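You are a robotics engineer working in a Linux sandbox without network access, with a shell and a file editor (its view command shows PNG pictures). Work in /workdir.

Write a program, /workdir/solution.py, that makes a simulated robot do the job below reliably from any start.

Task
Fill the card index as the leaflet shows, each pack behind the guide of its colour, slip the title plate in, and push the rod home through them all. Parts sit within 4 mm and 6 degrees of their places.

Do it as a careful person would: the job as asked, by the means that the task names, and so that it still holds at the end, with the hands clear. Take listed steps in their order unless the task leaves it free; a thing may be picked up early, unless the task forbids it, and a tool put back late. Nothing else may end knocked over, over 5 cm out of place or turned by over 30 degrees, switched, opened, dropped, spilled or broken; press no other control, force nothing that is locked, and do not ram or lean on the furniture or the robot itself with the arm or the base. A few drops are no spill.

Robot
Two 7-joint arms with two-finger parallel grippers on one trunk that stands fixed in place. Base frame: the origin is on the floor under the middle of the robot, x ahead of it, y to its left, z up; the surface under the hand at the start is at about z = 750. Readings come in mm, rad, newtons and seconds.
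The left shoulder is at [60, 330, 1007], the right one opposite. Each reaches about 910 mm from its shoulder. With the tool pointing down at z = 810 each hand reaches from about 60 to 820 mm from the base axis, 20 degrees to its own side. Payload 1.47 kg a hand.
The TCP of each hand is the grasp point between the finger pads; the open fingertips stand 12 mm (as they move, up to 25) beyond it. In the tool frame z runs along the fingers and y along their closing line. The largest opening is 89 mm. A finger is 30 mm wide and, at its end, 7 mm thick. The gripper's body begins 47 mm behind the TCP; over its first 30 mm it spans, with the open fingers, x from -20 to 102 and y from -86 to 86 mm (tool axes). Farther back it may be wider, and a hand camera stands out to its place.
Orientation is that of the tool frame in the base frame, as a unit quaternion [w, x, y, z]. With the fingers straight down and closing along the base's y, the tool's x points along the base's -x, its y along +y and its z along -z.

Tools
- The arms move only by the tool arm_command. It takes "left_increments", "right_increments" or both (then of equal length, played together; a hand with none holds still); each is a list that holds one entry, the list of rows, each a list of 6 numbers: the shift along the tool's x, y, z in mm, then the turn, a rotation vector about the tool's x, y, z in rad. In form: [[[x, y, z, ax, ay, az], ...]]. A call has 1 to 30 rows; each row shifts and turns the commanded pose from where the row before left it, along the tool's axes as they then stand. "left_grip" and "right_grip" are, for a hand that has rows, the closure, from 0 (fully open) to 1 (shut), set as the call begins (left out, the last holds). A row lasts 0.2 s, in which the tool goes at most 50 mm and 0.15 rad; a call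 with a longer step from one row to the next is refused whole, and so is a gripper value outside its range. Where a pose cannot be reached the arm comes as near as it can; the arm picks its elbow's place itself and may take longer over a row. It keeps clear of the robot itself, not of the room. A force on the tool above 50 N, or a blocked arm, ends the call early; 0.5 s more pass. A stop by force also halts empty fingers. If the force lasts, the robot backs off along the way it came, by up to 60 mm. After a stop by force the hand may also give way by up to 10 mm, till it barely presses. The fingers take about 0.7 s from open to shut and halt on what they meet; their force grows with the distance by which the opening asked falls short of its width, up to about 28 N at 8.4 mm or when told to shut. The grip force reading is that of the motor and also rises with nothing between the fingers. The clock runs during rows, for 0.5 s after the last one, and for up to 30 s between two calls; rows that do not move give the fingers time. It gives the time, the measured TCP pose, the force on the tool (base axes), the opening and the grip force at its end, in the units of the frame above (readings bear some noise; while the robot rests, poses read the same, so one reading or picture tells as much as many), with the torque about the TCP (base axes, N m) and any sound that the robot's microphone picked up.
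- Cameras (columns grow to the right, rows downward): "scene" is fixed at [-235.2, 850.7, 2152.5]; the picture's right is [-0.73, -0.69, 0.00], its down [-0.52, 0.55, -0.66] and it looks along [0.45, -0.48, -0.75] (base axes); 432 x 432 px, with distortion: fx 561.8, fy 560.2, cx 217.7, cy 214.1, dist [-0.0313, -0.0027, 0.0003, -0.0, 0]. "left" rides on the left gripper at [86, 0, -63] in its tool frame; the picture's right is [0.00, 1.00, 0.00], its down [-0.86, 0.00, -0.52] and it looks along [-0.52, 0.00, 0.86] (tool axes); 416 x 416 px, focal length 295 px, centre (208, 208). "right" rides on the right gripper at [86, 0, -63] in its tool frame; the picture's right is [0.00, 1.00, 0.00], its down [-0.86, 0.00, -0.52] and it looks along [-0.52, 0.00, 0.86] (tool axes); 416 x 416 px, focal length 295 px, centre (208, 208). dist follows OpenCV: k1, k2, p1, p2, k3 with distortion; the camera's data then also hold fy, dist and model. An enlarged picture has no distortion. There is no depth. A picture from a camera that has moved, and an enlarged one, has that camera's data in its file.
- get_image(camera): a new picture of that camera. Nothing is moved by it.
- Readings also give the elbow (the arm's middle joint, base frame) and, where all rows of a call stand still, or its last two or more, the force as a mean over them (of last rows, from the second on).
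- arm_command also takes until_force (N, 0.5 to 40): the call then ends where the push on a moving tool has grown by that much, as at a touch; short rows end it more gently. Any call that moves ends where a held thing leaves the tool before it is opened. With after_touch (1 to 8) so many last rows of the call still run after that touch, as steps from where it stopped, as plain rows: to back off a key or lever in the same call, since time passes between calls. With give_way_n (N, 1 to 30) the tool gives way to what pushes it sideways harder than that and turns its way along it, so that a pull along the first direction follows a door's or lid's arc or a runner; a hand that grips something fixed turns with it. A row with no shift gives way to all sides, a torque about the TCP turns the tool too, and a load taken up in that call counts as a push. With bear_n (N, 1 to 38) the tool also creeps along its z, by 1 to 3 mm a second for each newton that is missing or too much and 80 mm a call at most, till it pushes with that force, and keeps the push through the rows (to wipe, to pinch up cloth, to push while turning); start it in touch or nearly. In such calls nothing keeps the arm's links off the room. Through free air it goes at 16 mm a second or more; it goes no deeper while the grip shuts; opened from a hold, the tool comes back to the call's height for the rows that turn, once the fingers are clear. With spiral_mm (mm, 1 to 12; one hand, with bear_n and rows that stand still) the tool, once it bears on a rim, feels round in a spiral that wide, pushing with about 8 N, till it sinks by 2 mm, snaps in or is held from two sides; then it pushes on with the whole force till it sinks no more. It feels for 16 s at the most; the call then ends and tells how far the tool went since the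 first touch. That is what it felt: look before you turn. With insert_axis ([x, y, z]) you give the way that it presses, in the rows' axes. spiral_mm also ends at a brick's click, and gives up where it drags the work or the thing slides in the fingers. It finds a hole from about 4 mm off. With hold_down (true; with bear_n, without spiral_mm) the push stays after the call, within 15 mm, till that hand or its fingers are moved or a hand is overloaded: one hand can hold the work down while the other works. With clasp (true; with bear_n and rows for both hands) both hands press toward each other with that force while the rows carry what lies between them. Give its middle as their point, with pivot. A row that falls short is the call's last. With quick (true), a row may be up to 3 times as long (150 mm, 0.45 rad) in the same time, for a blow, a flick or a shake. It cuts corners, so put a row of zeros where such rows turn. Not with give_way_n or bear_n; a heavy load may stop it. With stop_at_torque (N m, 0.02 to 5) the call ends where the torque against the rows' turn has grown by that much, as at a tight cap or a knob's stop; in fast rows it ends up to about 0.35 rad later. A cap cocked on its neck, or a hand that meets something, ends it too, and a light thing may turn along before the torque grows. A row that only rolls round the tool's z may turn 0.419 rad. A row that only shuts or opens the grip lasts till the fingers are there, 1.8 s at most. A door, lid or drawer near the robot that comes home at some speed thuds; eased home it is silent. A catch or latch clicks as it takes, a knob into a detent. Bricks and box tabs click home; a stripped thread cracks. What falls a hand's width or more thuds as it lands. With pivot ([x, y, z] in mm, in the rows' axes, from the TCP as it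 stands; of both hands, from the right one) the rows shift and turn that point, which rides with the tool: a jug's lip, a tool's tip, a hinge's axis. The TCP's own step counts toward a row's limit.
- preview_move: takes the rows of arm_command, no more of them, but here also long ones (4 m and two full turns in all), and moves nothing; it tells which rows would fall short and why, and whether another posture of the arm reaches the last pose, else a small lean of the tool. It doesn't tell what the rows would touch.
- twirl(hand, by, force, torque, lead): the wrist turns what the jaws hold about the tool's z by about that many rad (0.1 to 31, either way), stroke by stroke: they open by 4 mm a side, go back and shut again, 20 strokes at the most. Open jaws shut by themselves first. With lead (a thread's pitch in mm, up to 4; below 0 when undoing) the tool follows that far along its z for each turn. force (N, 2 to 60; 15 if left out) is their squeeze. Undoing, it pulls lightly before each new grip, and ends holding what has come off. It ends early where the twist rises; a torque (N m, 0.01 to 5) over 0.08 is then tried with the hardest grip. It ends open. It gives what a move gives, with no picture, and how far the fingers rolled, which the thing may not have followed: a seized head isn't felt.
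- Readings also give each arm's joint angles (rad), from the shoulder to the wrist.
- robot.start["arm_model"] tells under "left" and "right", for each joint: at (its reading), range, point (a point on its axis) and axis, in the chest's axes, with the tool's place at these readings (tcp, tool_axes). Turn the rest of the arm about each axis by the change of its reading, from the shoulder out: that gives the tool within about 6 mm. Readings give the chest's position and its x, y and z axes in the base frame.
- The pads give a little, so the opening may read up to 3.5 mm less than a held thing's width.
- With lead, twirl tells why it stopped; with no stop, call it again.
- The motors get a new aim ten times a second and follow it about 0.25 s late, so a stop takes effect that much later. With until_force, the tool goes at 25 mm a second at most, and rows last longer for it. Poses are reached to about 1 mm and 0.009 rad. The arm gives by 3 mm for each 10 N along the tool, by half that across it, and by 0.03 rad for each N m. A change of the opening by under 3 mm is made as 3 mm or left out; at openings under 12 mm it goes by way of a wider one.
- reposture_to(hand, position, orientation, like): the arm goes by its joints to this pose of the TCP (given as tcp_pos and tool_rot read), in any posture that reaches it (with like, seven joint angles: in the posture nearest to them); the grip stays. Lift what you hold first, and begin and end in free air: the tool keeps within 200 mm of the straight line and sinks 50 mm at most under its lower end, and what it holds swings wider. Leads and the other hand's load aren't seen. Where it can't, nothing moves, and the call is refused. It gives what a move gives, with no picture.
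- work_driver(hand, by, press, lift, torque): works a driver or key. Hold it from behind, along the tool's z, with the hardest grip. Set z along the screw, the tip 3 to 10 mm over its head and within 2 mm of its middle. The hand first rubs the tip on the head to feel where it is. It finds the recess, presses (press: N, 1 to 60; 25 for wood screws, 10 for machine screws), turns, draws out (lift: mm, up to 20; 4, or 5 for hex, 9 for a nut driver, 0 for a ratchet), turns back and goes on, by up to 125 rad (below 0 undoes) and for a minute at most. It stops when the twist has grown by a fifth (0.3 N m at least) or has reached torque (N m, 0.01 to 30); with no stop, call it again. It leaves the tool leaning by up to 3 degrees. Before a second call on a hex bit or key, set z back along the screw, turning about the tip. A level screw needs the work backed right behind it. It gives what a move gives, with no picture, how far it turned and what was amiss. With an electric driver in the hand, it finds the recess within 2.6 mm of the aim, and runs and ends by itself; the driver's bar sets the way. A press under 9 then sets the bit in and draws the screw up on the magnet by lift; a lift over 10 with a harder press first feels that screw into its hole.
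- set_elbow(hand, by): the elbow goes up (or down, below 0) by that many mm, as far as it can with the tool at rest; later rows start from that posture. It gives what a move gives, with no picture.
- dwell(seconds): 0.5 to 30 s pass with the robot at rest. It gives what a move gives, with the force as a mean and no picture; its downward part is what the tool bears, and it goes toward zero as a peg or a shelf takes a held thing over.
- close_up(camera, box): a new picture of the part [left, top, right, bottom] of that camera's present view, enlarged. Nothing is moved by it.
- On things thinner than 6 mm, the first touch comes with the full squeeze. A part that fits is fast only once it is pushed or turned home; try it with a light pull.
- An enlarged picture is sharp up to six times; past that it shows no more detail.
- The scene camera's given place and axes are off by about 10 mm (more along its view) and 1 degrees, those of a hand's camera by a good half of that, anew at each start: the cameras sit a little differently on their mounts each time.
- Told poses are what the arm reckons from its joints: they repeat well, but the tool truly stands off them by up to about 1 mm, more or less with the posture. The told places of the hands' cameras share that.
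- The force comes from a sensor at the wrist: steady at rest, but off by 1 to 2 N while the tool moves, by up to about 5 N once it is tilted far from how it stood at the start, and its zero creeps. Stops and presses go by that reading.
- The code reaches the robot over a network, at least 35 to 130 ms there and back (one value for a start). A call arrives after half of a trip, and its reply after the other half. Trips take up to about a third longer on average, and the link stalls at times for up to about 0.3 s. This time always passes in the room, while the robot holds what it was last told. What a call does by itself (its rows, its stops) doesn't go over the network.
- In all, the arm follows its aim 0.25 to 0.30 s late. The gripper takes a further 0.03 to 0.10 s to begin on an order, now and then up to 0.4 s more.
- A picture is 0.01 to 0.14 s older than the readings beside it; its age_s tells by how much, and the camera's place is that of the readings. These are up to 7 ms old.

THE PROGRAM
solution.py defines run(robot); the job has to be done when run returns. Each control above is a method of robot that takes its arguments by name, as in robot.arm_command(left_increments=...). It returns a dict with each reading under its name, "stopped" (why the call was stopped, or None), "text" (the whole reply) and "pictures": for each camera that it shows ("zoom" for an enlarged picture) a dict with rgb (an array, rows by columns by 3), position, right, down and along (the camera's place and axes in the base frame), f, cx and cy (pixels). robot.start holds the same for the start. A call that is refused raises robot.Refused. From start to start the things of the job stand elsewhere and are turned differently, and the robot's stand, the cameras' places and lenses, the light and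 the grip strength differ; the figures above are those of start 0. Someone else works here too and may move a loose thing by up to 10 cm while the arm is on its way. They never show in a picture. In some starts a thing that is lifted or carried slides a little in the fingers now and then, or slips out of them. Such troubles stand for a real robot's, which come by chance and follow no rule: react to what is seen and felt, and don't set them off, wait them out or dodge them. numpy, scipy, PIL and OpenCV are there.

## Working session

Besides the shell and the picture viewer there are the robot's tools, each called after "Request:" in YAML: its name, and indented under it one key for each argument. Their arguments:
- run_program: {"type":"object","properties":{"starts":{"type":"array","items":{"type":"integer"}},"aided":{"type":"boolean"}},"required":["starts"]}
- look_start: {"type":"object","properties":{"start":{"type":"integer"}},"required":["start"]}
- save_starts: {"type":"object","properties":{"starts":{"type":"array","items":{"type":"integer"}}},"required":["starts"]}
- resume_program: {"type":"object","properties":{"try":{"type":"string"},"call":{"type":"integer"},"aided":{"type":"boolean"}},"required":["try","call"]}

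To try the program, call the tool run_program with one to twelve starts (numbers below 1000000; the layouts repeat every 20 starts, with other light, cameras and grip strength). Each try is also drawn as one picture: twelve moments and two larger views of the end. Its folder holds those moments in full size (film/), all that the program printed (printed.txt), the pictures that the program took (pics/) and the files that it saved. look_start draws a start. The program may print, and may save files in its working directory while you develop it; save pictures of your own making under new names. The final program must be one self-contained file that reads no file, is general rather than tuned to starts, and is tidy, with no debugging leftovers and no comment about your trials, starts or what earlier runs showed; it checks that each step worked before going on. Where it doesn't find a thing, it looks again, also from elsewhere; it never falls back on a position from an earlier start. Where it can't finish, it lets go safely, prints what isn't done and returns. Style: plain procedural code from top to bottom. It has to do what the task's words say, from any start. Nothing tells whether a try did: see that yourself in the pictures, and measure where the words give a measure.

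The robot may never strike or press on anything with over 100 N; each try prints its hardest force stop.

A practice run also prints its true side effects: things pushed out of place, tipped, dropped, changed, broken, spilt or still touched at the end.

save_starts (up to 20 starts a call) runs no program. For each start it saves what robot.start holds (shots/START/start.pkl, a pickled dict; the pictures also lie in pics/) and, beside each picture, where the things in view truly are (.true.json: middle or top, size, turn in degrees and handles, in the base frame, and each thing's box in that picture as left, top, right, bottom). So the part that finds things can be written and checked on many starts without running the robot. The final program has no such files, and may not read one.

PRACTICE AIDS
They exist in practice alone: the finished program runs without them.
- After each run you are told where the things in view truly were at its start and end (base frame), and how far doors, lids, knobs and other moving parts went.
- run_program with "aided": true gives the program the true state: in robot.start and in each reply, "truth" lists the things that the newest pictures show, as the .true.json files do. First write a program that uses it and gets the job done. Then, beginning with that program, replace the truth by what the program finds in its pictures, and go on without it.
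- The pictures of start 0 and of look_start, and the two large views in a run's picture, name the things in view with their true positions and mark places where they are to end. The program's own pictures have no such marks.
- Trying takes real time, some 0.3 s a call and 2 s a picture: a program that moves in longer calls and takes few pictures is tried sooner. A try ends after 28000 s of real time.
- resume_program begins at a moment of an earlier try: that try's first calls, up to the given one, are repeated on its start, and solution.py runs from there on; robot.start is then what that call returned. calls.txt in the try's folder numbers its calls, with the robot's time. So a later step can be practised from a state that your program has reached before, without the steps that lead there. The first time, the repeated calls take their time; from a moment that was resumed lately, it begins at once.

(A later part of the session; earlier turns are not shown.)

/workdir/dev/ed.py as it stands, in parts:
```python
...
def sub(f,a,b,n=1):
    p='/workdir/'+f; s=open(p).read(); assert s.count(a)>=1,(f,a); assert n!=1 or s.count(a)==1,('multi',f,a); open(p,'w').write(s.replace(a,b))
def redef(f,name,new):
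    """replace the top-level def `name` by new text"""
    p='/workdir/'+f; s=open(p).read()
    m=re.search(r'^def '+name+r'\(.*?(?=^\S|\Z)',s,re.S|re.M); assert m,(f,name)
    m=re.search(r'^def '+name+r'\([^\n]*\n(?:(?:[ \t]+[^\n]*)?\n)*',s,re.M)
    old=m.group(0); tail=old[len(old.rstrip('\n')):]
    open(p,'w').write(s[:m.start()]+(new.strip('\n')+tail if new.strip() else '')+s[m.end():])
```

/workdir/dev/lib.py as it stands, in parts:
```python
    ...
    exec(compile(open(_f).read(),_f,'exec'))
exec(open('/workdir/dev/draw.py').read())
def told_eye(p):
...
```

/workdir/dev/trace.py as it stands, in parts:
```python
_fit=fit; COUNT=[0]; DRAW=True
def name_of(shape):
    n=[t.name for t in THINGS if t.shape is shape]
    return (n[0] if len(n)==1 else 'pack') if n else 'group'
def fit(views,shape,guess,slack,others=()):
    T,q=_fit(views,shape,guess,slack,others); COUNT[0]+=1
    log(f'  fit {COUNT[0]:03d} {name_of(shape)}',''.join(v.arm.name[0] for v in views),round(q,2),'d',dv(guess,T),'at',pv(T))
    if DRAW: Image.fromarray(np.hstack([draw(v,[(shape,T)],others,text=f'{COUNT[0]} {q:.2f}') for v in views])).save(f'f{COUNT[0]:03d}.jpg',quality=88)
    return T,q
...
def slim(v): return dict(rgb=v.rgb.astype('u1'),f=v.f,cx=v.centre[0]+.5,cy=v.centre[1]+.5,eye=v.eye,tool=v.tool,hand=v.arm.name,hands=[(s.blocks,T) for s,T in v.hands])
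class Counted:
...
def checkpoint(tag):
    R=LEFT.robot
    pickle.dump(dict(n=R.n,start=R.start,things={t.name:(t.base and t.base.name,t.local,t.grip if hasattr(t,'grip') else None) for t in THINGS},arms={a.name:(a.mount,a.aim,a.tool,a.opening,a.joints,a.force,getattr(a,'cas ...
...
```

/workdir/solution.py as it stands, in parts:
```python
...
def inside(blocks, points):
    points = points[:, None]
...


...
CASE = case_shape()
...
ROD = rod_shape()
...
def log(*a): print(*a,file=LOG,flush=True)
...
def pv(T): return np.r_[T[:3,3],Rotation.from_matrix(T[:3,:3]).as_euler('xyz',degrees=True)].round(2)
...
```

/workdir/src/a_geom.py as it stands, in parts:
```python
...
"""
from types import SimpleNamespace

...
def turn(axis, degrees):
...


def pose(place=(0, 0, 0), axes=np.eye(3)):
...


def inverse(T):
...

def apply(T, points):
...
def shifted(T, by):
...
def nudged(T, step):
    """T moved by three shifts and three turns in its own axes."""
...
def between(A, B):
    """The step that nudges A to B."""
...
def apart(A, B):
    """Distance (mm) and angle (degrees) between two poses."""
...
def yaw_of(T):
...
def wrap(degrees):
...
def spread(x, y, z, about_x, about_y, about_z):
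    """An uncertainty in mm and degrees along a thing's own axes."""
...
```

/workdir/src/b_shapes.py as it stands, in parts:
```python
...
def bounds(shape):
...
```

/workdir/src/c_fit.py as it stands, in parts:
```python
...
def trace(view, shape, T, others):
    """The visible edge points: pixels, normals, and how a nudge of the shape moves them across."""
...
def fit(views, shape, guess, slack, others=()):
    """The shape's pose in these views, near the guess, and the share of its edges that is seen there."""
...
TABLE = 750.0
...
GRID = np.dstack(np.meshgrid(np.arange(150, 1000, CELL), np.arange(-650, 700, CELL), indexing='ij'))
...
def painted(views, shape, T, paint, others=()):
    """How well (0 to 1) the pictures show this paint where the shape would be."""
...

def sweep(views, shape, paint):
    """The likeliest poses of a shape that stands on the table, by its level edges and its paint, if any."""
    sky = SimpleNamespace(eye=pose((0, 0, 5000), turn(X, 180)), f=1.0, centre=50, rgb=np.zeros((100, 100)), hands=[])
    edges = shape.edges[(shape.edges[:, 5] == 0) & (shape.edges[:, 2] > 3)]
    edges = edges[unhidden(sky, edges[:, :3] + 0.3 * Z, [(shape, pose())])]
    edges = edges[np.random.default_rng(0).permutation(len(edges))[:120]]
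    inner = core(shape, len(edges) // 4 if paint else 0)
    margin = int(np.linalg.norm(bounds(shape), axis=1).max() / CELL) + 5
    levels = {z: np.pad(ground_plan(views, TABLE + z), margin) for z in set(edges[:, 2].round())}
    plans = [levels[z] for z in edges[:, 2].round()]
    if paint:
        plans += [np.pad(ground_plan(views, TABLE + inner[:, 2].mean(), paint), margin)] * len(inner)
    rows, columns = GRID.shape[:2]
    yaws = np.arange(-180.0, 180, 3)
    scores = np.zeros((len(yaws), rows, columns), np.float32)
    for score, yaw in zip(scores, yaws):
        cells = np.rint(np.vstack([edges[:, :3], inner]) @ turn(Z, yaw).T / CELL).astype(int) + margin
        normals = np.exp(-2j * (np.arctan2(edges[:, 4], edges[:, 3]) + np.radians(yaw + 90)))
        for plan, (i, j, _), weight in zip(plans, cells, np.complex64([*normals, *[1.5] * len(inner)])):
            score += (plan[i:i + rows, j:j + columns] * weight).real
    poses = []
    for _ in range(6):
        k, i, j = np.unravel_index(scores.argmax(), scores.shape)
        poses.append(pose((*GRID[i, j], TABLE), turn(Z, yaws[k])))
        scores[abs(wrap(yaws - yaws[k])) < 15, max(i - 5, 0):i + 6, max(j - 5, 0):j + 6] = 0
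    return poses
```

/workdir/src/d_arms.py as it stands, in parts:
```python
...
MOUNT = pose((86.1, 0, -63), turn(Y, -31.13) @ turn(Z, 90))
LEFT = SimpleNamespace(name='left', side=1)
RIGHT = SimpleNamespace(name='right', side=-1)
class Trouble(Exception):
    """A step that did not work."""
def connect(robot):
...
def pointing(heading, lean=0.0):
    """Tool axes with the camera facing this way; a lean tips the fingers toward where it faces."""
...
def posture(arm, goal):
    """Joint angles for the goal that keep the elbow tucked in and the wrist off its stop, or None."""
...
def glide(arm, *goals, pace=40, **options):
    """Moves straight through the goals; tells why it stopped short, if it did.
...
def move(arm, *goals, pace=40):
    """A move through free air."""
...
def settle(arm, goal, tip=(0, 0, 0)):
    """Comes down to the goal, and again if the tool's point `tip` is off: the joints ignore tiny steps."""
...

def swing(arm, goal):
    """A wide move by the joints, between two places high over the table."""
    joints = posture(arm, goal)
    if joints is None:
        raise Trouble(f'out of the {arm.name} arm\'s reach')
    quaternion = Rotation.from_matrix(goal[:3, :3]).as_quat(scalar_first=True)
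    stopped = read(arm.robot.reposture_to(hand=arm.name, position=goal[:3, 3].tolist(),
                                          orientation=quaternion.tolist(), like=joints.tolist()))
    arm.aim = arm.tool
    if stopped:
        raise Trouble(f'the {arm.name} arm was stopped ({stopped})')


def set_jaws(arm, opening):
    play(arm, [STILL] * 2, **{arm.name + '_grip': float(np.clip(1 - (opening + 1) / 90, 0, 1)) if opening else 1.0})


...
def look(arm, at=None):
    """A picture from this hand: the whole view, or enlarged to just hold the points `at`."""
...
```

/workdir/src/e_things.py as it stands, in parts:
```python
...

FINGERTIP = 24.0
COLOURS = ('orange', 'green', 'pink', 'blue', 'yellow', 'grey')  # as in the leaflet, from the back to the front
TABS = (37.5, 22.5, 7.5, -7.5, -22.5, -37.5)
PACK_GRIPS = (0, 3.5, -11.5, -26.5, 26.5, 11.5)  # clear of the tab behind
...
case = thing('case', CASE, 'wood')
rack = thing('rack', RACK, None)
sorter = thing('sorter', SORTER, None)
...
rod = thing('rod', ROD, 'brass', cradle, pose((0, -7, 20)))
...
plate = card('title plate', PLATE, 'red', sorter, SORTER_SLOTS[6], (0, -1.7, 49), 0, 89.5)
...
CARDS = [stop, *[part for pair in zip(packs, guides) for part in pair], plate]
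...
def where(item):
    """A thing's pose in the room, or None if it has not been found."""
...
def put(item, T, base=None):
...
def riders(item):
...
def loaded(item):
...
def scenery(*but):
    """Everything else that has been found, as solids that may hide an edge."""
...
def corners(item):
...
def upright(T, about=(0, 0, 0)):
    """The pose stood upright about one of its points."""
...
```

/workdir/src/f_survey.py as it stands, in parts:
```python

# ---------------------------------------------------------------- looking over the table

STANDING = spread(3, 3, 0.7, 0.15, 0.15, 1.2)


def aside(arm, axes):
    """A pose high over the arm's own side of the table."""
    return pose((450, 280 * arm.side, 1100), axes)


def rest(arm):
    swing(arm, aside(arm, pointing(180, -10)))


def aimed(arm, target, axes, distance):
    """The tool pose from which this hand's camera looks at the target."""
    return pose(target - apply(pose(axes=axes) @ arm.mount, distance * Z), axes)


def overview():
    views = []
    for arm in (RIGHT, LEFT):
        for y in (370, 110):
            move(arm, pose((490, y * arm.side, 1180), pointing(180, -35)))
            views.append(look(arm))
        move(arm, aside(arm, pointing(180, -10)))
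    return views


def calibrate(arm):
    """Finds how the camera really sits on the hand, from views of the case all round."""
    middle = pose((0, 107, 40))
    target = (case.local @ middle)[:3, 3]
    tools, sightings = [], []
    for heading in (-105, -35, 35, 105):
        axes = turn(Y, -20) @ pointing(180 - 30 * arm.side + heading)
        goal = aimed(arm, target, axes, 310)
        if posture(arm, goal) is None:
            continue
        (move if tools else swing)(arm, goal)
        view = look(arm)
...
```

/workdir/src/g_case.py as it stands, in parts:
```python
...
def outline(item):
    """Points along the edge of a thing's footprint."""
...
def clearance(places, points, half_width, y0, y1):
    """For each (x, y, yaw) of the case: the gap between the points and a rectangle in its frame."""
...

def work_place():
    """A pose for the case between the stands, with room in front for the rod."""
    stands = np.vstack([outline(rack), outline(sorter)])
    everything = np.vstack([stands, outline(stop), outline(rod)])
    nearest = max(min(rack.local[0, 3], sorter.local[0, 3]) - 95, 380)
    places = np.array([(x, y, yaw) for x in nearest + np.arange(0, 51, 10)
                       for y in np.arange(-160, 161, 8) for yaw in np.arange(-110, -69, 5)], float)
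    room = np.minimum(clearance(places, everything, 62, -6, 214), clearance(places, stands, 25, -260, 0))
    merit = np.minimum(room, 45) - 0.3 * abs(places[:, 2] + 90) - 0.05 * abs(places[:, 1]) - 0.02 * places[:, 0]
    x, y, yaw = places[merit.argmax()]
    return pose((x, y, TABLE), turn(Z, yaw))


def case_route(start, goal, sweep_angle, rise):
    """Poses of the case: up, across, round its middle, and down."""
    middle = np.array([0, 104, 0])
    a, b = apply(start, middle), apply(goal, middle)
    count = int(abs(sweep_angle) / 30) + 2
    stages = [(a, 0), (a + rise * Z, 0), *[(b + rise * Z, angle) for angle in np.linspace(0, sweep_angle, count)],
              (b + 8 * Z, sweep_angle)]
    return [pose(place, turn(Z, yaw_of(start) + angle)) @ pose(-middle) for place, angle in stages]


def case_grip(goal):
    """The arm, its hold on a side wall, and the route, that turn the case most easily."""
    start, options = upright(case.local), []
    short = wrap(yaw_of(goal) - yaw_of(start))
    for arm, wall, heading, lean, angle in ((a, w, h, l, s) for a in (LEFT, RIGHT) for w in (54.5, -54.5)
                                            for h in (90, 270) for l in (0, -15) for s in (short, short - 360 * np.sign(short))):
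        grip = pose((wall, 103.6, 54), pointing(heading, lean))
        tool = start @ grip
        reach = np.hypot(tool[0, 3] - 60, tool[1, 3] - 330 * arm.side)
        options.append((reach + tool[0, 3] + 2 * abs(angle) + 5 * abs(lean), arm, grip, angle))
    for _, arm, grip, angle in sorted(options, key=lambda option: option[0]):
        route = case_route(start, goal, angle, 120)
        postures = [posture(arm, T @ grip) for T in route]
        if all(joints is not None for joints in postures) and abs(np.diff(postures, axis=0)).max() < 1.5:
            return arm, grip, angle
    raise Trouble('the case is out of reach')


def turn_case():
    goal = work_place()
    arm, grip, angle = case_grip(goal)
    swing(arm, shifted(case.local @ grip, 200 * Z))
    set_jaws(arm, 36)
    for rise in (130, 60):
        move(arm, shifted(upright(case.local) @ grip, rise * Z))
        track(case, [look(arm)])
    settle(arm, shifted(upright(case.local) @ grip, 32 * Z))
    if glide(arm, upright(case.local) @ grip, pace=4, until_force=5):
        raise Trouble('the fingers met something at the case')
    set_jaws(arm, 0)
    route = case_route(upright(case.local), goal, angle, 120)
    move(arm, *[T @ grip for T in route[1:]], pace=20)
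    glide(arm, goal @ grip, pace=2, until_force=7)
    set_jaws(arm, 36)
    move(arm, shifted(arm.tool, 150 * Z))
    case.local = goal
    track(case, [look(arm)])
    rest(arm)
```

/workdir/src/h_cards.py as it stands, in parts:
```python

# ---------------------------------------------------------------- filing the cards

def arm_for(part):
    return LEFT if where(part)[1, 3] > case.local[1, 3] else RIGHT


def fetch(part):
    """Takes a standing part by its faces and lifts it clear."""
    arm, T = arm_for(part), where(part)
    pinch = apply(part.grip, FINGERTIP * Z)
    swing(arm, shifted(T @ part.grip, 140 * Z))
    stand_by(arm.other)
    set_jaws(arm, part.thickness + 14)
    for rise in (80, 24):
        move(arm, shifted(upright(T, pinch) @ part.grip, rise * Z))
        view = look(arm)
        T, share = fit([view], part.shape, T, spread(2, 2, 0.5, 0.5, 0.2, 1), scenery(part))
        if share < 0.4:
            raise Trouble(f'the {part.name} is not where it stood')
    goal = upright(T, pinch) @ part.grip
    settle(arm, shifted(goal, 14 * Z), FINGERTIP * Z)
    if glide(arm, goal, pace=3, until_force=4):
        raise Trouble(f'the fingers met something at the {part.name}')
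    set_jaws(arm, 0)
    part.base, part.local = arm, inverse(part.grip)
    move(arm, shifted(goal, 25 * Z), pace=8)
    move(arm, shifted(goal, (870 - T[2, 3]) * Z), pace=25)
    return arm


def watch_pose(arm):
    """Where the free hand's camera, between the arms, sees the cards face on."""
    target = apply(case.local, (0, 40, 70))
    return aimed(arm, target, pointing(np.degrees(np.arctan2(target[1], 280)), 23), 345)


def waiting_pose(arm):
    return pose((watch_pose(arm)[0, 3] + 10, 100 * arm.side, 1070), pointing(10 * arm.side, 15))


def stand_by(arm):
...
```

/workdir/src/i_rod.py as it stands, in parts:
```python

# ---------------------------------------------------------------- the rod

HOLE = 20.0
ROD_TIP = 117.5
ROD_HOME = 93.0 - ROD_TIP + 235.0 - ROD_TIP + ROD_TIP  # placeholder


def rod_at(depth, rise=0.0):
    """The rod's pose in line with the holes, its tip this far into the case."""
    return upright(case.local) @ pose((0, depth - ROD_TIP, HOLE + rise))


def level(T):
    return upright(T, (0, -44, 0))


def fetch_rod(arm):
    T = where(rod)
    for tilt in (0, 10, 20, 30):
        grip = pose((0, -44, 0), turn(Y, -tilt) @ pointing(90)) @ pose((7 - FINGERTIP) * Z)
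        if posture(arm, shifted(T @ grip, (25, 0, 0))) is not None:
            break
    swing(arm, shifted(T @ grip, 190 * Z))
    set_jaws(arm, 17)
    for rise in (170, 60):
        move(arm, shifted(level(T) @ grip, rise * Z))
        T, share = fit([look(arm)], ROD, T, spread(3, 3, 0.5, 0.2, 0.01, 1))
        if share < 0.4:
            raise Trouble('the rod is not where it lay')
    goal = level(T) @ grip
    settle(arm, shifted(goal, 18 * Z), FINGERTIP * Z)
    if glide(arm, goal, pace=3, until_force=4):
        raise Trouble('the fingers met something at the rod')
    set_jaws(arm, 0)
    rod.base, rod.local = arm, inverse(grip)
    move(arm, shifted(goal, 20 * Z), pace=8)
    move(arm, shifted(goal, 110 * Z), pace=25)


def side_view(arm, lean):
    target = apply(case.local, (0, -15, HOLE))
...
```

```bash
cd /workdir && cat > /tmp/e3.py <<'E'
import sys; sys.path.insert(0,'/workdir/dev')
from ed import *
sub('src/c_fit.py','''def sweep(views, shape, paint):
    """The likeliest poses of a shape that stands on the table, by its level edges and its paint, if any."""''','''def sweep(views, shape, paint, others):
    """The likeliest poses of a shape on a free part of the table, by its level edges and its paint, if any."""''')
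sub('src/c_fit.py','''    poses = []
    for _ in range(6):''','''    ground = np.c_[GRID.reshape(-1, 2), np.full(rows * columns, TABLE + 4)]
    for other, T in others:
        scores[:, inside(bounds(other)[None], apply(inverse(T), ground)).reshape(rows, columns)] = 0
    poses = []
    for _ in range(6):''')
sub('src/d_arms.py','''def set_jaws(''','''def rise(arm):
    if arm.tool[2, 3] < 990:
        move(arm, shifted(arm.aim, (1000 - arm.aim[2, 3]) * Z), pace=25)


def set_jaws(''')
sub('src/d_arms.py','''def swing(arm, goal):
    """A wide move by the joints, between two places high over the table."""
    joints = posture(arm, goal)
''','''def swing(arm, goal):
    """A wide move by the joints to a place high over the table."""
    rise(arm)
    joints = posture(arm, goal)
''')
open('src/f_survey.py','w').write('''

# ---------------------------------------------------------------- looking over the table

def rest(arm):
    """Takes a hand high over its own side of the table, well away from the case."""
    across = 0 if where(case) is None else arm.side * apply(where(case), (0, 107, 0))[1]
    place = (450, arm.side * np.clip(across + 330, 290, 460), 1100)
    if riders(arm):
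        rise(arm)
        move(arm, pose(place, arm.aim[:3, :3]))
    else:
        swing(arm, pose(place, pointing(180, -10)))


def aimed(arm, target, axes, distance):
    """The tool pose from which this hand's camera looks at the target."""
    return pose(target - apply(pose(axes=axes) @ arm.mount, distance * Z), axes)


def overview(ahead=490):
    """Pictures of the whole table from the hands that are free."""
    views = []
    for arm in sorted((RIGHT, LEFT), key=lambda arm: arm.tool[0, 3], reverse=True):
        rest(arm)
    for arm in (RIGHT, LEFT):
        if not riders(arm):
            for y in (370, 110):
                glide(arm, pose((ahead, y * arm.side, 1180), pointing(180, -35)))
                views.append(look(arm))
            rest(arm)
    return views


def best_match(item, views, slack):
    """The likeliest pose on the table for a thing with all that it carries, and its merit (0 if unlikely)."""
    shape = loaded(item)
    middle = pose(bounds(item.shape).mean(0))
    half_turn = middle @ pose(axes=turn(Z, 180)) @ inverse(middle)
    mark = plate if plate.base is item else rod if rod.base is item else item
    guesses = sweep(views, shape, item.paint, scenery(item, *riders(item)))
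    options = []
    for guess in guesses + [T @ half_turn for T in guesses[:3]]:
        if (item is rack or item is stop) and abs(yaw_of(guess)) > 90:
            guess = guess @ half_turn
        T, share = fit(views, shape, guess, slack)
        tint = painted(views, mark.shape, T if mark is item else T @ mark.local, mark.paint) if mark.paint else 1
        options.append((T, share * np.sqrt(tint) * (share > 0.42 and tint > 0.12)))
    return max(options, key=lambda option: option[1])


def locate(item, views=None):
    """Finds a thing in these views, or else in new ones from here and there."""
    for ahead in (490, 400, 560):
        views = views or overview(ahead)
        if LEFT.mount is MOUNT:
            options = [best_match(item, [view for view in views if view.arm is arm], spread(5, 5, 5, 0.6, 0.6, 2))
                       for arm in (LEFT, RIGHT)]
        else:
            options = [best_match(item, views, spread(4, 4, 1, 0.2, 0.2, 2))]
        T, merit = max(options, key=lambda option: option[1])
        if merit > 0:
            put(item, pose((*T[:2, 3], TABLE), turn(Z, yaw_of(T))))
            return views
        views = None
    raise Trouble(f'the {item.name} is nowhere to be seen')


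def calibrate(arm):
    """Finds how the camera really sits on the hand, from views of the case all round."""
    middle = pose((0, 107, 40))
    target = (case.local @ middle)[:3, 3]
    tools, sightings, reach = [], [], swing
    rest(arm.other)
    for heading in (-105, -35, 35, 105):
        goal = aimed(arm, target, turn(Y, -20) @ pointing(180 - 30 * arm.side + heading), 310)
        if posture(arm, goal) is None:
            continue
        if reach(arm, goal):
            break
        view, reach = look(arm), glide
        T, share = fit([view], CASE, case.local, spread(7, 7, 7, 1, 1, 2))
        if share > 0.55:
            tools.append(arm.tool)
            sightings.append(inverse(view.eye) @ T @ middle)
    if len(tools) < 3:
        raise Trouble(f'the {arm.name} camera could not be checked against the case')

    def misfit(x):
        T = nudged(case.local, (x[6], x[7], 0, 0, 0, x[8])) @ middle
        return np.ravel([between(T, tool @ nudged(MOUNT, x[:6]) @ seen) / spread(0.3, 0.3, 0.4, 0.2, 0.2, 0.1)
                         for tool, seen in zip(tools, sightings)])

    x = least_squares(misfit, np.zeros(9), loss='soft_l1', x_scale='jac').x
    arm.mount = nudged(MOUNT, x[:6])
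    case.local = nudged(case.local, (x[6], x[7], 0, 0, 0, x[8]))


def sort_out(parts, views):
    """Tells by their colours which part stands in which slot of a stand."""
    slots = [(part.local, where(part), scenery(part)) for part in parts]
    match = np.array([[painted(views, part.shape, T, part.paint, others) for _, T, others in slots] for part in parts])
    rows, columns = linear_sum_assignment(np.log(match + 0.01), maximize=True)
    if match[rows, columns].min() < 0.08:
        raise Trouble('the colours cannot be told apart')
    for part, column in zip(parts, columns):
        part.local = slots[column][0]


def survey():
    """Finds everything on the table and checks both cameras."""
    views = locate(case)
    for arm in (RIGHT, LEFT):
        if arm.mount is MOUNT:
            calibrate(arm)
    for view in views:
        view.eye = view.tool @ view.arm.mount
    for item in (rack, sorter, cradle, stop):
        views = locate(item, views)
    sort_out(packs, views)
    sort_out(guides, views)


def track(view):
    """Measures the case anew; if it is gone, finds it and has the step begun again."""
    T, share = fit([view], CASE, upright(case.local), spread(3, 3, 1, 0.15, 0.15, 1.2), scenery(case))
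    if share < 0.48:
        locate(case)
        raise Trouble('the case was not where it had stood')
    case.local = T


def look_on(arm, points):
    """A picture from the hand that only watches, brought in line with the working hand's by the case."""
    view = look(arm, points)
    T, share = fit([view], CASE, case.local, spread(2.5, 2.5, 1.5, 0.3, 0.3, 0.5), scenery(case))
    if share < 0.45:
        locate(case)
        raise Trouble('the case was not where it had stood')
    view.eye = case.local @ inverse(T) @ view.eye
    return view
''')
redef('src/g_case.py','work_place','''
def work_place():
    """A pose for the case between the stands, with room in front for the rod."""
    stands = np.vstack([outline(rack), outline(sorter)])
    everything = np.vstack([stands, outline(stop), outline(rod), outline(cradle)])
    nearest = max(min(rack.local[0, 3], sorter.local[0, 3]) - 95, 380)
    places = np.array([(x, y, yaw) for x in nearest + np.arange(0, 51, 10)
                       for y in np.arange(-160, 161, 8) for yaw in np.arange(-110, -69, 5)], float)
    room = np.minimum(clearance(places, everything, 62, -6, 214), clearance(places, stands, 25, -260, 0))
    merit = np.minimum(room, 45) - 0.3 * abs(places[:, 2] + 90) - 0.05 * abs(places[:, 1]) - 0.02 * places[:, 0]
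    if room[merit.argmax()] < 8:
        raise Trouble('there is no room to turn the case')
    x, y, yaw = places[merit.argmax()]
    return pose((x, y, TABLE), turn(Z, yaw))
''')
redef('src/g_case.py','case_route','''
def case_route(start, goal, angle):
    """Poses of the case: up over the other things, across, round its middle, and down."""
    middle = np.array([0, 104, 0])
    a, b = apply(start, middle), apply(goal, middle)
    turning = [(b + CARRY * Z, part) for part in np.linspace(0, angle, int(abs(angle) / 30) + 2)]
    stages = [(a, 0), (a + CARRY * Z, 0), *turning, (b + 8 * Z, angle)]
    return [pose(place, turn(Z, yaw_of(start) + part)) @ pose(-middle) for place, part in stages]
''')
redef('src/g_case.py','case_grip','''
def case_grip(goal):
    """The arm, its hold on a side wall, and the way round, that turn the case most easily."""
    start, options = upright(case.local), []
    short = wrap(yaw_of(goal) - yaw_of(start))
    angles = short, short - 360 * np.sign(short)
    for arm, wall, heading, lean, angle in product((LEFT, RIGHT), (54.5, -54.5), (90, 270), (0, -15), angles):
        grip = pose((wall, 103.6, 54), pointing(heading, lean))
        x, y, _ = (start @ grip)[:3, 3]
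        options.append((np.hypot(x - 60, y - 330 * arm.side) + x + 2 * abs(angle) + 5 * abs(lean), arm, grip, angle))
    for _, arm, grip, angle in sorted(options, key=lambda option: option[0]):
        postures = [posture(arm, T @ grip) for T in case_route(start, goal, angle)]
        if all(joints is not None for joints in postures) and abs(np.diff(postures, axis=0)).max() < 1.5:
            return arm, grip, angle
    raise Trouble('the case is out of reach')
''')
redef('src/g_case.py','turn_case','''
def turn_case():
    """Sets the empty case down with its front toward the robot."""
    if case.base is not None:
        let_go(case.base)
        locate(case)
    goal = work_place()
    arm, grip, angle = case_grip(goal)
    rest(arm.other)
    swing(arm, shifted(case.local @ grip, 200 * Z))
    set_jaws(arm, 36)
    for height in (130, 55):
        move(arm, shifted(upright(case.local) @ grip, height * Z))
        track(look(arm))
    start = upright(case.local)
    grasp(arm, case, start @ grip, grip, 32, 13.6)
    move(arm, *[T @ grip for T in case_route(start, goal, angle)[1:]], pace=20)
    glide(arm, goal @ grip, pace=2, until_force=7)
    set_jaws(arm, 36)
    put(case, goal)
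    rise(arm)
    track(look(arm))
    rest(arm)
''')
sub('src/a_geom.py','from types import','from itertools import product\nfrom types import')
sub('src/e_things.py','FINGERTIP = 24.0\n','FINGERTIP = 24.0\nCARRY = 120.0\n')
open('src/e_things.py','a').write('''

def grasp(arm, item, goal, grip, height, width):
    """Comes down over a thing from this height, shuts the jaws on it and checks their opening."""
    opening = arm.opening
    settle(arm, shifted(goal, height * Z), FINGERTIP * Z)
    if glide(arm, goal, pace=3, until_force=4):
        raise Trouble(f'the fingers met something at the {item.name}')
    set_jaws(arm, 0)
    if abs(arm.opening - width) > 1.5:
        set_jaws(arm, opening)
        raise Trouble(f'the fingers missed the {item.name}')
    item.home = item.base, item.local, goal
    item.base, item.local = arm, inverse(grip)


def let_go(arm):
    """Lowers what the hand holds until it bears on something, and opens."""
    for item in riders(arm):
        if arm.opening > 1:
            glide(arm, shifted(arm.aim, (TABLE - corners(item)[:, 2].min()) * Z), pace=5, until_force=6)
        set_jaws(arm, arm.opening + 15)
        put(item, where(item))
    rise(arm)
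''')
open('src/h_cards.py','w').write('''

# ---------------------------------------------------------------- filing the cards

def watch_pose(arm):
    """Where the free hand's camera, between the arms, sees the cards face on."""
    target = apply(case.local, (0, 40, 70))
    return aimed(arm, target, pointing(np.degrees(np.arctan2(target[1], 280)), 23), 345)


def waiting_pose(arm):
    return pose((watch_pose(arm)[0, 3] + 10, 100 * arm.side, 1070), pointing(10 * arm.side, 15))


def stand_by(arm):
    distance, angle = apart(arm.tool, waiting_pose(arm))
    (move if distance < 250 and angle < 45 else swing)(arm, waiting_pose(arm))
    if arm.opening < 80:
        set_jaws(arm, 89)


def fetch(part):
    """Takes a standing part by its faces."""
    T, pinch = where(part), apply(part.grip, FINGERTIP * Z)
    arm = LEFT if T[1, 3] > case.local[1, 3] else RIGHT
    swing(arm, shifted(T @ part.grip, 140 * Z))
    stand_by(arm.other)
    set_jaws(arm, part.thickness + 14)
    for height in (80, 24):
        move(arm, shifted(upright(T, pinch) @ part.grip, height * Z))
        T, share = fit([look(arm)], part.shape, T, spread(2, 2, 0.5, 0.5, 0.2, 1), scenery(part))
        if share < 0.42:
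            locate(part.base or part)
            raise Trouble(f'the {part.name} was not where it had stood')
    grasp(arm, part, upright(T, pinch) @ part.grip, part.grip, 14, part.thickness)


def inspect(part, slack):
    """Measures the case and the held part with both cameras."""
    arm = part.base
    own = look(arm)
    track(own)
    other = look_on(arm.other, np.vstack([corners(case), corners(part)]))
    T, share = fit([own, other], part.shape, where(part), slack, scenery(part))
    if share < 0.42:
        raise Trouble(f'the {part.name} is not seen in the fingers')
    put(part, T, arm)


def over_seat(part, height, x=0.0, y=0.0, roll=0.0):
    """The tool pose that holds the part over its place, with its foot at this height in the case."""
    T = pose((x, part.seat[1, 3] + y, height), turn(Y, roll))
    return upright(case.local) @ T @ inverse(part.local)


def slide_in(part, side, y):
    """Puts one bottom corner between the walls, leans it on its wall and lets the other one follow."""
    arm, rim = part.base, 76.0 if part is plate else 51.6
    roll = side * np.degrees(3 / bounds(part.shape)[1, 0])
    shy = -2.5 if part is plate or part is stop else 0.0
    high = max(rim + 14, 94 if part is plate else 0)
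    if glide(arm, over_seat(part, high, -side, shy, roll), pace=5, until_force=5):
        return False
    inspect(part, spread(1.5, 0.7, 1.5, 0.3, 1, 0.3))
    settle(arm, over_seat(part, high - 3, -1.3 * side, y + shy, roll), part.local[:3, 3])
    tips = apply(inverse(case.local) @ over_seat(part, 0), FINGERTIP * Z)[2]
    release = max(part.lowest - tips, part.seat[2, 3] + 0.7)
    path = [over_seat(part, rim + 5, -1.3 * side, y + shy, roll), over_seat(part, rim - 0.5, -1.3 * side, y, roll),
            over_seat(part, rim - 0.5, side, y, roll), over_seat(part, rim - 6, side, y, roll / 2),
            over_seat(part, max(rim - 14, release))]
    return not (glide(arm, *path, pace=2, until_force=5) or glide(arm, over_seat(part, release), pace=4, until_force=7))


def insert(part):
    """Carries the held part to its slot, lowers it in as far as the fingers can go and lets it settle."""
    arm = part.base
    for side, y in ((1, 0), (-1, 0), (1, 0.9), (-1, -0.9)):
        lift = max(TABLE + CARRY - corners(part)[:, 2].min(), 25)
        move(arm, shifted(arm.aim, 25 * Z), pace=8)
        move(arm, shifted(arm.aim, (lift - 25) * Z), over_seat(part, CARRY), pace=28)
        stand_by(arm.other)
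        move(arm.other, watch_pose(arm.other))
        inspect(part, spread(4, 1, 4, 0.5, 3, 0.5))
        move(arm, over_seat(part, 108), pace=10)
        if slide_in(part, side, y):
            set_jaws(arm, part.thickness + 9)
            part.base, part.local = case, part.seat
            return arm
        if arm.opening < 1:
            raise Trouble(f'the {part.name} slipped from the fingers')
    raise Trouble(f'the {part.name} does not go into its slot')


def standing_proud(part, watcher):
    """How far the part stands above its seat."""
    view = look_on(watcher, np.vstack([corners(case), corners(part)]))
    T, share = fit([view], part.shape, case.local @ part.seat, spread(1, 0.3, 7, 0.3, 2, 0.2), scenery(part))
    if share < 0.4:
        raise Trouble(f'the {part.name} is not seen in its slot')
    return apply(inverse(case.local @ part.seat) @ T, bounds(part.shape) * (1, 0, 0))[:, 2].max()


def press_down(arm, part):
    top = upright(case.local) @ part.seat @ pose((0, -3 if part is plate else 0, 11)) @ part.grip
    set_jaws(arm, 0)
    move(arm, shifted(top, 50 * Z))
    glide(arm, top, pace=4, until_force=8)


def file_card(part):
    if part.base is not case:
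        if part.base is not LEFT and part.base is not RIGHT:
            fetch(part)
        if part.base.opening < 1:
            raise Trouble(f'the {part.name} slipped from the fingers')
        part.filed_by = insert(part)
    arm = part.filed_by
    for _ in range(3):
        move(arm, shifted(arm.aim, 30 * Z), pace=15)
        rise(arm)
        if standing_proud(part, arm.other) < 3:
            move(arm.other, waiting_pose(arm.other))
            move(arm, pose((450, 280 * arm.side, 1100), arm.aim[:3, :3]))
            return
        press_down(arm, part)
    raise Trouble(f'the {part.name} does not sink to its seat')
''')
open('src/i_rod.py','w').write('''

# ---------------------------------------------------------------- the rod

HOLE = 20.0
ROD_TIP = 117.5
ROD_HOME = 212.5
ROD_GRIP = pose((0, -44, 0))


def rod_at(depth, height=0.0):
    """The rod's pose in line with the holes, its tip this far into the case."""
    return upright(case.local) @ pose((0, depth - ROD_TIP, HOLE + height))


def fetch_rod(arm):
    T = where(rod)
    for tilt in (0, 10, 20, 30):
        grip = ROD_GRIP @ pose(axes=turn(Y, -tilt) @ pointing(90)) @ pose((7 - FINGERTIP) * Z)
        if posture(arm, shifted(T @ grip, 25 * X)) is not None:
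            break
    rest(arm.other)
    swing(arm, shifted(T @ grip, 190 * Z))
    set_jaws(arm, 17)
    for height in (170, 55):
        move(arm, shifted(upright(T) @ grip, height * Z))
        T, share = fit([look(arm)], ROD, T, spread(3, 3, 0.5, 0.2, 0.01, 1))
        if share < 0.42:
            locate(cradle)
            raise Trouble('the rod was not where it had lain')
    grasp(arm, rod, upright(T) @ grip, grip, 18, 4.9)


def side_view(arm, lean):
    target = apply(case.local, (0, -15, HOLE))
    move(arm, aimed(arm, target, pointing(yaw_of(case.local), lean), 340))
    return look_on(arm, apply(case.local, [(0, -200, HOLE), (60, 130, 0), (-60, 130, 90)]))


def bring_rod(arm):
    """Turns the held rod, knob toward the robot, and brings its tip before the front hole."""
    move(arm, shifted(arm.aim, 20 * Z), pace=8)
    move(arm, shifted(arm.aim, (TABLE + CARRY + 15 - where(rod)[2, 3]) * Z), pace=25)
    first = yaw_of(where(rod))
    last = first + (yaw_of(case.local) - first + 20) % 360 - 20
    turning = [pose((440, -230, TABLE + CARRY + 15), turn(Z, yaw)) @ inverse(ROD_GRIP)
               for yaw in np.linspace(first, last, 6) if last - first > 45]
    move(arm, *[T @ inverse(rod.local) for T in (*turning, rod_at(-25, 115), rod_at(-25, 40))], pace=28)
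    if glide(arm, rod_at(-16) @ inverse(rod.local), pace=5, until_force=5):
        raise Trouble('the rod met something before the case')


def enter_rod(arm):
    """Lines the rod up by views from the side and from above, and feeds it in as far as the fingers can go."""
    swing(arm.other, pose((450, 280 * arm.other.side, 1100), pointing(-90)))
    leans = [-10, 24]
    for attempt in range(5):
        views = [side_view(arm.other, lean) for lean in leans]
        leans.reverse()
        T, share = fit(views, ROD, where(rod), spread(1.5, 3, 3, 2, 0.01, 0.5), scenery(rod))
        if share < 0.45:
            raise Trouble('the rod is not seen in the fingers')
        put(rod, T, arm)
        move(arm, rod_at(-14) @ inverse(rod.local), rod_at(-8) @ inverse(rod.local), pace=5)
        if attempt > 0:
            if not glide(arm, rod_at(128) @ inverse(rod.local), pace=3, until_force=3):
                break
            move(arm, rod_at(-12) @ inverse(rod.local), pace=4)
    else:
        raise Trouble('the rod does not go through the holes')
    set_jaws(arm, 20)
    put(rod, rod_at(128), case)
    move(arm, shifted(arm.aim, 40 * Z), pace=20)


def pusher(depth, height=0.0):
    """The tool pose whose shut fingers touch the knob of a rod that is in by this depth."""
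    return rod_at(depth, height) @ pose((0, -ROD_TIP - 15, FINGERTIP - 11), pointing(90))


def push_rod(arm):
    """Pushes on the knob till the collar is seen to bear on the case."""
    set_jaws(arm, 0)
    for beyond in (1.5, 2.5, 4):
        behind = rod.local[1, 3] + ROD_TIP - 12
        move(arm, pusher(behind, 40))
        if glide(arm, pusher(behind), pace=5, until_force=5):
            raise Trouble('the fingers met something behind the rod')
        glide(arm, pusher(ROD_HOME + beyond), pace=3, until_force=1 + beyond)
        reached = apply(inverse(case.local) @ arm.tool, -15 * X)[1] + 2 * ROD_TIP
        move(arm, pusher(reached - 15), pusher(reached - 70, 60), pace=20)
        put(rod, rod_at(min(reached, ROD_HOME)), case)
        view = side_view(arm.other, 30)
        T, share = fit([view], ROD, where(rod), spread(1, 3, 1, 0.2, 0.01, 0.2), scenery(rod))
        if share > 0.45:
            put(rod, T, case)
            if rod.local[1, 3] + ROD_TIP > ROD_HOME - 1.2:
                return
    raise Trouble('the rod does not go home')


def thread_rod():
    arm = RIGHT
    if rod.base is not case:
        if rod.base is not arm:
            fetch_rod(arm)
        if arm.opening < 1:
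            raise Trouble('the rod slipped from the fingers')
        bring_rod(arm)
        enter_rod(arm)
    push_rod(arm)
''')
open('src/j_run.py','w').write('''

# ---------------------------------------------------------------- the job

def persist(robot, step, *parts):
    """Does a step, and begins it again after trouble; tells whether it was done."""
    for _ in range(5):
        try:
            step(*parts)
            return True
        except (Trouble, robot.Refused) as trouble:
            print(f'Trouble: {trouble}')
    return False


def clear_away():
    for arm in (RIGHT, LEFT):
        let_go(arm)
    for arm in (LEFT, RIGHT):
        rest(arm)


def run(robot):
    connect(robot)
    steps = [('finding the parts', survey), ('turning the case', turn_case),
             *[(part.name, file_card, part) for part in CARDS], ('rod', thread_rod)]
    while steps and persist(robot, *steps[0][1:]):
        steps.pop(0)
    persist(robot, clear_away)
    print('Not done: ' + ', '.join(step[0] for step in steps) if steps else 'The card index is filled.')
''')
E
python3 /tmp/e3.py; cat > dev/proto.py <<'E'
_persist=persist; _run=run
def persist(robot,step,*parts):
    if LAST[0]['time_s']>0: checkpoint(parts[0].name if parts else step.__name__)
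    def logged(*p):
        try: step(*p)
        except Exception as e: log('TROUBLE',LAST[0]['time_s'],'call',LEFT.robot.n,e); raise
    return _persist(robot,logged,*parts)
def run(robot):
    try: _run(Counted(robot))
    finally: pickle.dump([slim(v) for v in VIEWS],open('views.pkl','wb'))
E
python3 - <<'E'
import sys; sys.path.insert(0,'/workdir/dev')
from ed import *
sub('dev/trace.py',"    if DRAW: Image","    if DRAW and len(views)<3 and name_of(shape)!='group': Image")
sub('dev/trace.py',"def fit(views,shape,guess,slack,others=()):\n    T,q=_fit(views,shape,guess,slack,others); COUNT[0]+=1\n","_bm=best_match\ndef best_match(item,views,slack):\n    r=_bm(item,views,slack); log('  match',item.name,round(r[1],2),pv(r[0])); return r\ndef fit(views,shape,guess,slack,others=()):\n    T,q=_fit(views,shape,guess,slack,others)\n    if name_of(shape)=='group': return T,q\n    COUNT[0]+=1\n")
E
dev/mk.sh dev/trace.py dev/proto.py; grep -n "sys.maxsize\|^import\|^from" solution.py
```

```text
1233 solution.py
6:from itertools import product
7:from types import SimpleNamespace
9:import cv2
10:import numpy as np
11:from scipy.ndimage import gaussian_filter1d
12:from scipy.optimize import least_squares, linear_sum_assignment
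13:from scipy.spatial.transform import Rotation
1147:import pickle, time
1148:from PIL import Image
```

Request:
run_program:
  starts: [60,61,64,67]

```text
start 60: the program ran to its end; ended at 269 s after 155 calls; force stops 0; side effects: none; picture: runs/021_start60/film.png
truly, at the start (base frame, mm): index case middle [610.0, 67.0, 794.0], turned 104.0 degrees; index pack middle [492.0, 299.0, 795.0], turned -2.0 degrees; tab guide middle [558.0, -321.0, 805.0], turned 17.0 degrees; index pack middle [487.0, 191.0, 795.0], turned -2.0 degrees; tab guide middle [529.0, -230.0, 805.0], turned 17.0 degrees; index pack middle [494.0, 371.0, 795.0], turned -2.0 degrees; tab guide middle [568.0, -352.0, 805.0], turned 17.0 degrees; index pack middle [489.0, 227.0, 795.0], turned -2.0 degrees; tab guide middle [520.0, -199.0, 805.0], turned 17.0 degrees; index pack middle [493.0, 335.0, 795.0], turned -2.0 degrees; tab guide middle [549.0, -291.0, 805.0], turned 17.0 degrees; index pack middle [490.0, 263.0, 795.0], turned -2.0 degrees; tab guide middle [539.0, -260.0, 805.0], turned 17.0 degrees; back stop middle [662.0, 247.0, 785.0], turned -39.0 degrees; title plate middle [510.0, -169.0, 778.0], turned 17.0 degrees; brass rod middle [752.0, -264.0, 770.0], turned -21.0 degrees
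truly, at the end (base frame, mm): index case middle [499.0, 1.0, 794.0], turned -90.0 degrees; index pack middle [492.0, 299.0, 795.0], turned -2.0 degrees; tab guide middle [558.0, -321.0, 805.0], turned 17.0 degrees; index pack middle [487.0, 191.0, 795.0], turned -2.0 degrees; tab guide middle [529.0, -230.0, 805.0], turned 17.0 degrees; index pack middle [494.0, 371.0, 795.0], turned -2.0 degrees; tab guide middle [568.0, -352.0, 805.0], turned 17.0 degrees; index pack middle [489.0, 227.0, 795.0], turned -2.0 degrees; tab guide middle [520.0, -199.0, 805.0], turned 17.0 degrees; index pack middle [493.0, 335.0, 795.0], turned -2.0 degrees; tab guide middle [549.0, -291.0, 805.0], turned 17.0 degrees; index pack middle [569.0, 1.0, 795.0], turned -90.0 degrees; tab guide middle [543.0, -259.0, 805.0], turned 17.0 degrees; back stop middle [589.0, 0.0, 793.0], turned -90.0 degrees; title plate middle [510.0, -169.0, 778.0], turned 17.0 degrees; brass rod middle [752.0, -264.0, 770.0], turned -21.0 degrees
Trouble: the right hand did not get there (stopped in row 5 (right hand): the held thing left the tool; the commanded pose is now the measured one)
Trouble: the orange guide slipped from the fingers
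Trouble: the orange guide slipped from the fingers
Trouble: the orange guide slipped from the fingers
Trouble: the orange guide slipped from the fingers
Not done: orange guide, green pack, green guide, pink pack, pink guide, blue pack, blue guide, yellow pack, yellow guide, grey pack, grey guide, title plate, rod

start 61: the program ran to its end; ended at 983 s after 667 calls; force stops 0; side effects: none; picture: runs/021_start61/film.png
truly, at the start (base frame, mm): index case middle [645.0, -36.0, 794.0], turned -167.0 degrees; index pack middle [560.0, 269.0, 795.0], turned 2.0 degrees; tab guide middle [474.0, -383.0, 805.0], turned -10.0 degrees; index pack middle [563.0, 161.0, 795.0], turned 2.0 degrees; tab guide middle [491.0, -288.0, 805.0], turned -10.0 degrees; index pack middle [558.0, 341.0, 795.0], turned 2.0 degrees; tab guide middle [469.0, -415.0, 805.0], turned -10.0 degrees; index pack middle [562.0, 197.0, 795.0], turned 2.0 degrees; tab guide middle [497.0, -257.0, 805.0], turned -10.0 degrees; index pack middle [559.0, 305.0, 795.0], turned 2.0 degrees; tab guide middle [480.0, -352.0, 805.0], turned -10.0 degrees; index pack middle [561.0, 233.0, 795.0], turned 2.0 degrees; tab guide middle [485.0, -320.0, 805.0], turned -10.0 degrees; back stop middle [698.0, 215.0, 785.0], turned -30.0 degrees; title plate middle [502.0, -225.0, 778.0], turned -10.0 degrees; brass rod middle [705.0, -320.0, 770.0], turned 18.0 degrees
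truly, at the end (base frame, mm): index case middle [494.0, 0.0, 794.0], turned -90.0 degrees; index pack middle [423.0, 0.0, 797.0], turned -90.0 degrees; tab guide middle [410.0, 0.0, 805.0], turned -90.0 degrees; index pack middle [452.0, 0.0, 795.0], turned -90.0 degrees; tab guide middle [438.0, 0.0, 805.0], turned -90.0 degrees; index pack middle [480.0, 1.0, 795.0], turned -90.0 degrees; tab guide middle [466.0, 0.0, 805.0], turned -90.0 degrees; index pack middle [508.0, 0.0, 795.0], turned -90.0 degrees; tab guide middle [494.0, 0.0, 805.0], turned -90.0 degrees; index pack middle [536.0, 0.0, 795.0], turned -90.0 degrees; tab guide middle [522.0, 0.0, 805.0], turned -91.0 degrees; index pack middle [564.0, 0.0, 795.0], turned -90.0 degrees; tab guide middle [550.0, 0.0, 805.0], turned -90.0 degrees; back stop middle [584.0, 0.0, 793.0], turned -90.0 degrees; title plate middle [389.0, -1.0, 819.0], turned -90.0 degrees; brass rod middle [317.0, 1.0, 757.0], turned -87.0 degrees
Trouble: the right hand did not get there (out of reach)
Trouble: the right hand did not get there (out of reach)
Trouble: the right hand did not get there (out of reach)
Trouble: the right hand did not get there (out of reach)
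Trouble: the right hand did not get there (out of reach)
Trouble: the right hand did not get there (out of reach)
Trouble: the right hand did not get there (out of reach)
Trouble: the right hand did not get there (out of reach)
Trouble: the right hand did not get there (out of reach)
Trouble: the right hand did not get there (out of reach)
Not done: rod

start 64: the program ran to its end; ended at 1008 s after 678 calls; force stops 0; side effects: none; picture: runs/021_start64/film.png
truly, at the start (base frame, mm): index case middle [422.0, 20.0, 794.0], turned 102.0 degrees; index pack middle [417.0, 267.0, 795.0], turned 5.0 degrees; tab guide middle [469.0, -416.0, 805.0], turned 18.0 degrees; index pack middle [427.0, 159.0, 795.0], turned 5.0 degrees; tab guide middle [440.0, -325.0, 805.0], turned 18.0 degrees; index pack middle [411.0, 338.0, 795.0], turned 5.0 degrees; tab guide middle [479.0, -447.0, 805.0], turned 18.0 degrees; index pack middle [424.0, 195.0, 795.0], turned 5.0 degrees; tab guide middle [430.0, -295.0, 805.0], turned 18.0 degrees; index pack middle [414.0, 302.0, 795.0], turned 5.0 degrees; tab guide middle [459.0, -386.0, 805.0], turned 18.0 degrees; index pack middle [420.0, 231.0, 795.0], turned 5.0 degrees; tab guide middle [449.0, -356.0, 805.0], turned 18.0 degrees; back stop middle [598.0, 172.0, 785.0], turned 21.0 degrees; title plate middle [420.0, -264.0, 778.0], turned 18.0 degrees; brass rod middle [597.0, -377.0, 770.0], turned -14.0 degrees
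truly, at the end (base frame, mm): index case middle [483.0, -2.0, 794.0], turned -89.0 degrees; index pack middle [413.0, -4.0, 797.0], turned -89.0 degrees; tab guide middle [400.0, -3.0, 805.0], turned -89.0 degrees; index pack middle [441.0, -3.0, 795.0], turned -90.0 degrees; tab guide middle [428.0, -3.0, 808.0], turned -89.0 degrees; index pack middle [469.0, -2.0, 795.0], turned -90.0 degrees; tab guide middle [455.0, -3.0, 805.0], turned -90.0 degrees; index pack middle [497.0, -2.0, 795.0], turned -89.0 degrees; tab guide middle [483.0, -2.0, 805.0], turned -89.0 degrees; index pack middle [525.0, -2.0, 795.0], turned -89.0 degrees; tab guide middle [511.0, -1.0, 805.0], turned -90.0 degrees; index pack middle [553.0, -1.0, 795.0], turned -89.0 degrees; tab guide middle [539.0, -1.0, 805.0], turned -90.0 degrees; back stop middle [573.0, -1.0, 793.0], turned -89.0 degrees; title plate middle [378.0, -3.0, 819.0], turned -90.0 degrees; brass rod middle [312.0, -5.0, 758.0], turned -87.0 degrees
Trouble: the right hand did not get there (out of reach)
Trouble: the right hand did not get there (out of reach)
Trouble: the right hand did not get there (out of reach)
Trouble: the right hand did not get there (out of reach)
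Trouble: the right hand did not get there (out of reach)
Trouble: the right hand did not get there (out of reach)
Trouble: the right hand did not get there (out of reach)
Trouble: the right hand did not get there (out of reach)
Trouble: the right hand did not get there (out of reach)
Trouble: the right hand did not get there (out of reach)
Not done: rod

start 67: the program ran to its end; ended at 917 s after 603 calls; force stops 0; side effects: none; picture: runs/021_start67/film.png
truly, at the start (base frame, mm): index case middle [625.0, 119.0, 794.0], turned 107.0 degrees; index pack middle [534.0, 484.0, 795.0], turned 1.0 degrees; tab guide middle [554.0, -201.0, 805.0], turned 10.0 degrees; index pack middle [536.0, 376.0, 795.0], turned 1.0 degrees; tab guide middle [538.0, -107.0, 805.0], turned 10.0 degrees; index pack middle [534.0, 556.0, 795.0], turned 1.0 degrees; tab guide middle [560.0, -233.0, 805.0], turned 10.0 degrees; index pack middle [535.0, 412.0, 795.0], turned 1.0 degrees; tab guide middle [532.0, -75.0, 805.0], turned 10.0 degrees; index pack middle [534.0, 520.0, 795.0], turned 1.0 degrees; tab guide middle [549.0, -170.0, 805.0], turned 10.0 degrees; index pack middle [535.0, 448.0, 795.0], turned 1.0 degrees; tab guide middle [543.0, -138.0, 805.0], turned 10.0 degrees; back stop middle [805.0, 373.0, 785.0], turned 39.0 degrees; title plate middle [527.0, -44.0, 778.0], turned 10.0 degrees; brass rod middle [719.0, -125.0, 770.0], turned 8.0 degrees
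truly, at the end (base frame, mm): index case middle [541.0, 94.0, 794.0], turned -90.0 degrees; index pack middle [471.0, 94.0, 795.0], turned -90.0 degrees; tab guide middle [457.0, 95.0, 805.0], turned -90.0 degrees; index pack middle [499.0, 95.0, 795.0], turned -90.0 degrees; tab guide middle [485.0, 94.0, 805.0], turned -90.0 degrees; index pack middle [527.0, 95.0, 795.0], turned -90.0 degrees; tab guide middle [513.0, 94.0, 805.0], turned -90.0 degrees; index pack middle [555.0, 95.0, 795.0], turned -90.0 degrees; tab guide middle [541.0, 95.0, 805.0], turned -90.0 degrees; index pack middle [583.0, 95.0, 795.0], turned -90.0 degrees; tab guide middle [570.0, 95.0, 805.0], turned -90.0 degrees; index pack middle [611.0, 95.0, 795.0], turned -90.0 degrees; tab guide middle [597.0, 95.0, 805.0], turned -90.0 degrees; back stop middle [631.0, 95.0, 793.0], turned -90.0 degrees; title plate middle [435.0, 94.0, 819.0], turned -90.0 degrees; brass rod middle [719.0, -125.0, 770.0], turned 8.0 degrees
Trouble: the left hand did not get there (out of reach)
Trouble: the left hand did not get there (out of reach)
Trouble: the left hand did not get there (out of reach)
Trouble: the left hand did not get there (out of reach)
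Trouble: the left hand did not get there (out of reach)
Not done: title plate, rod
```

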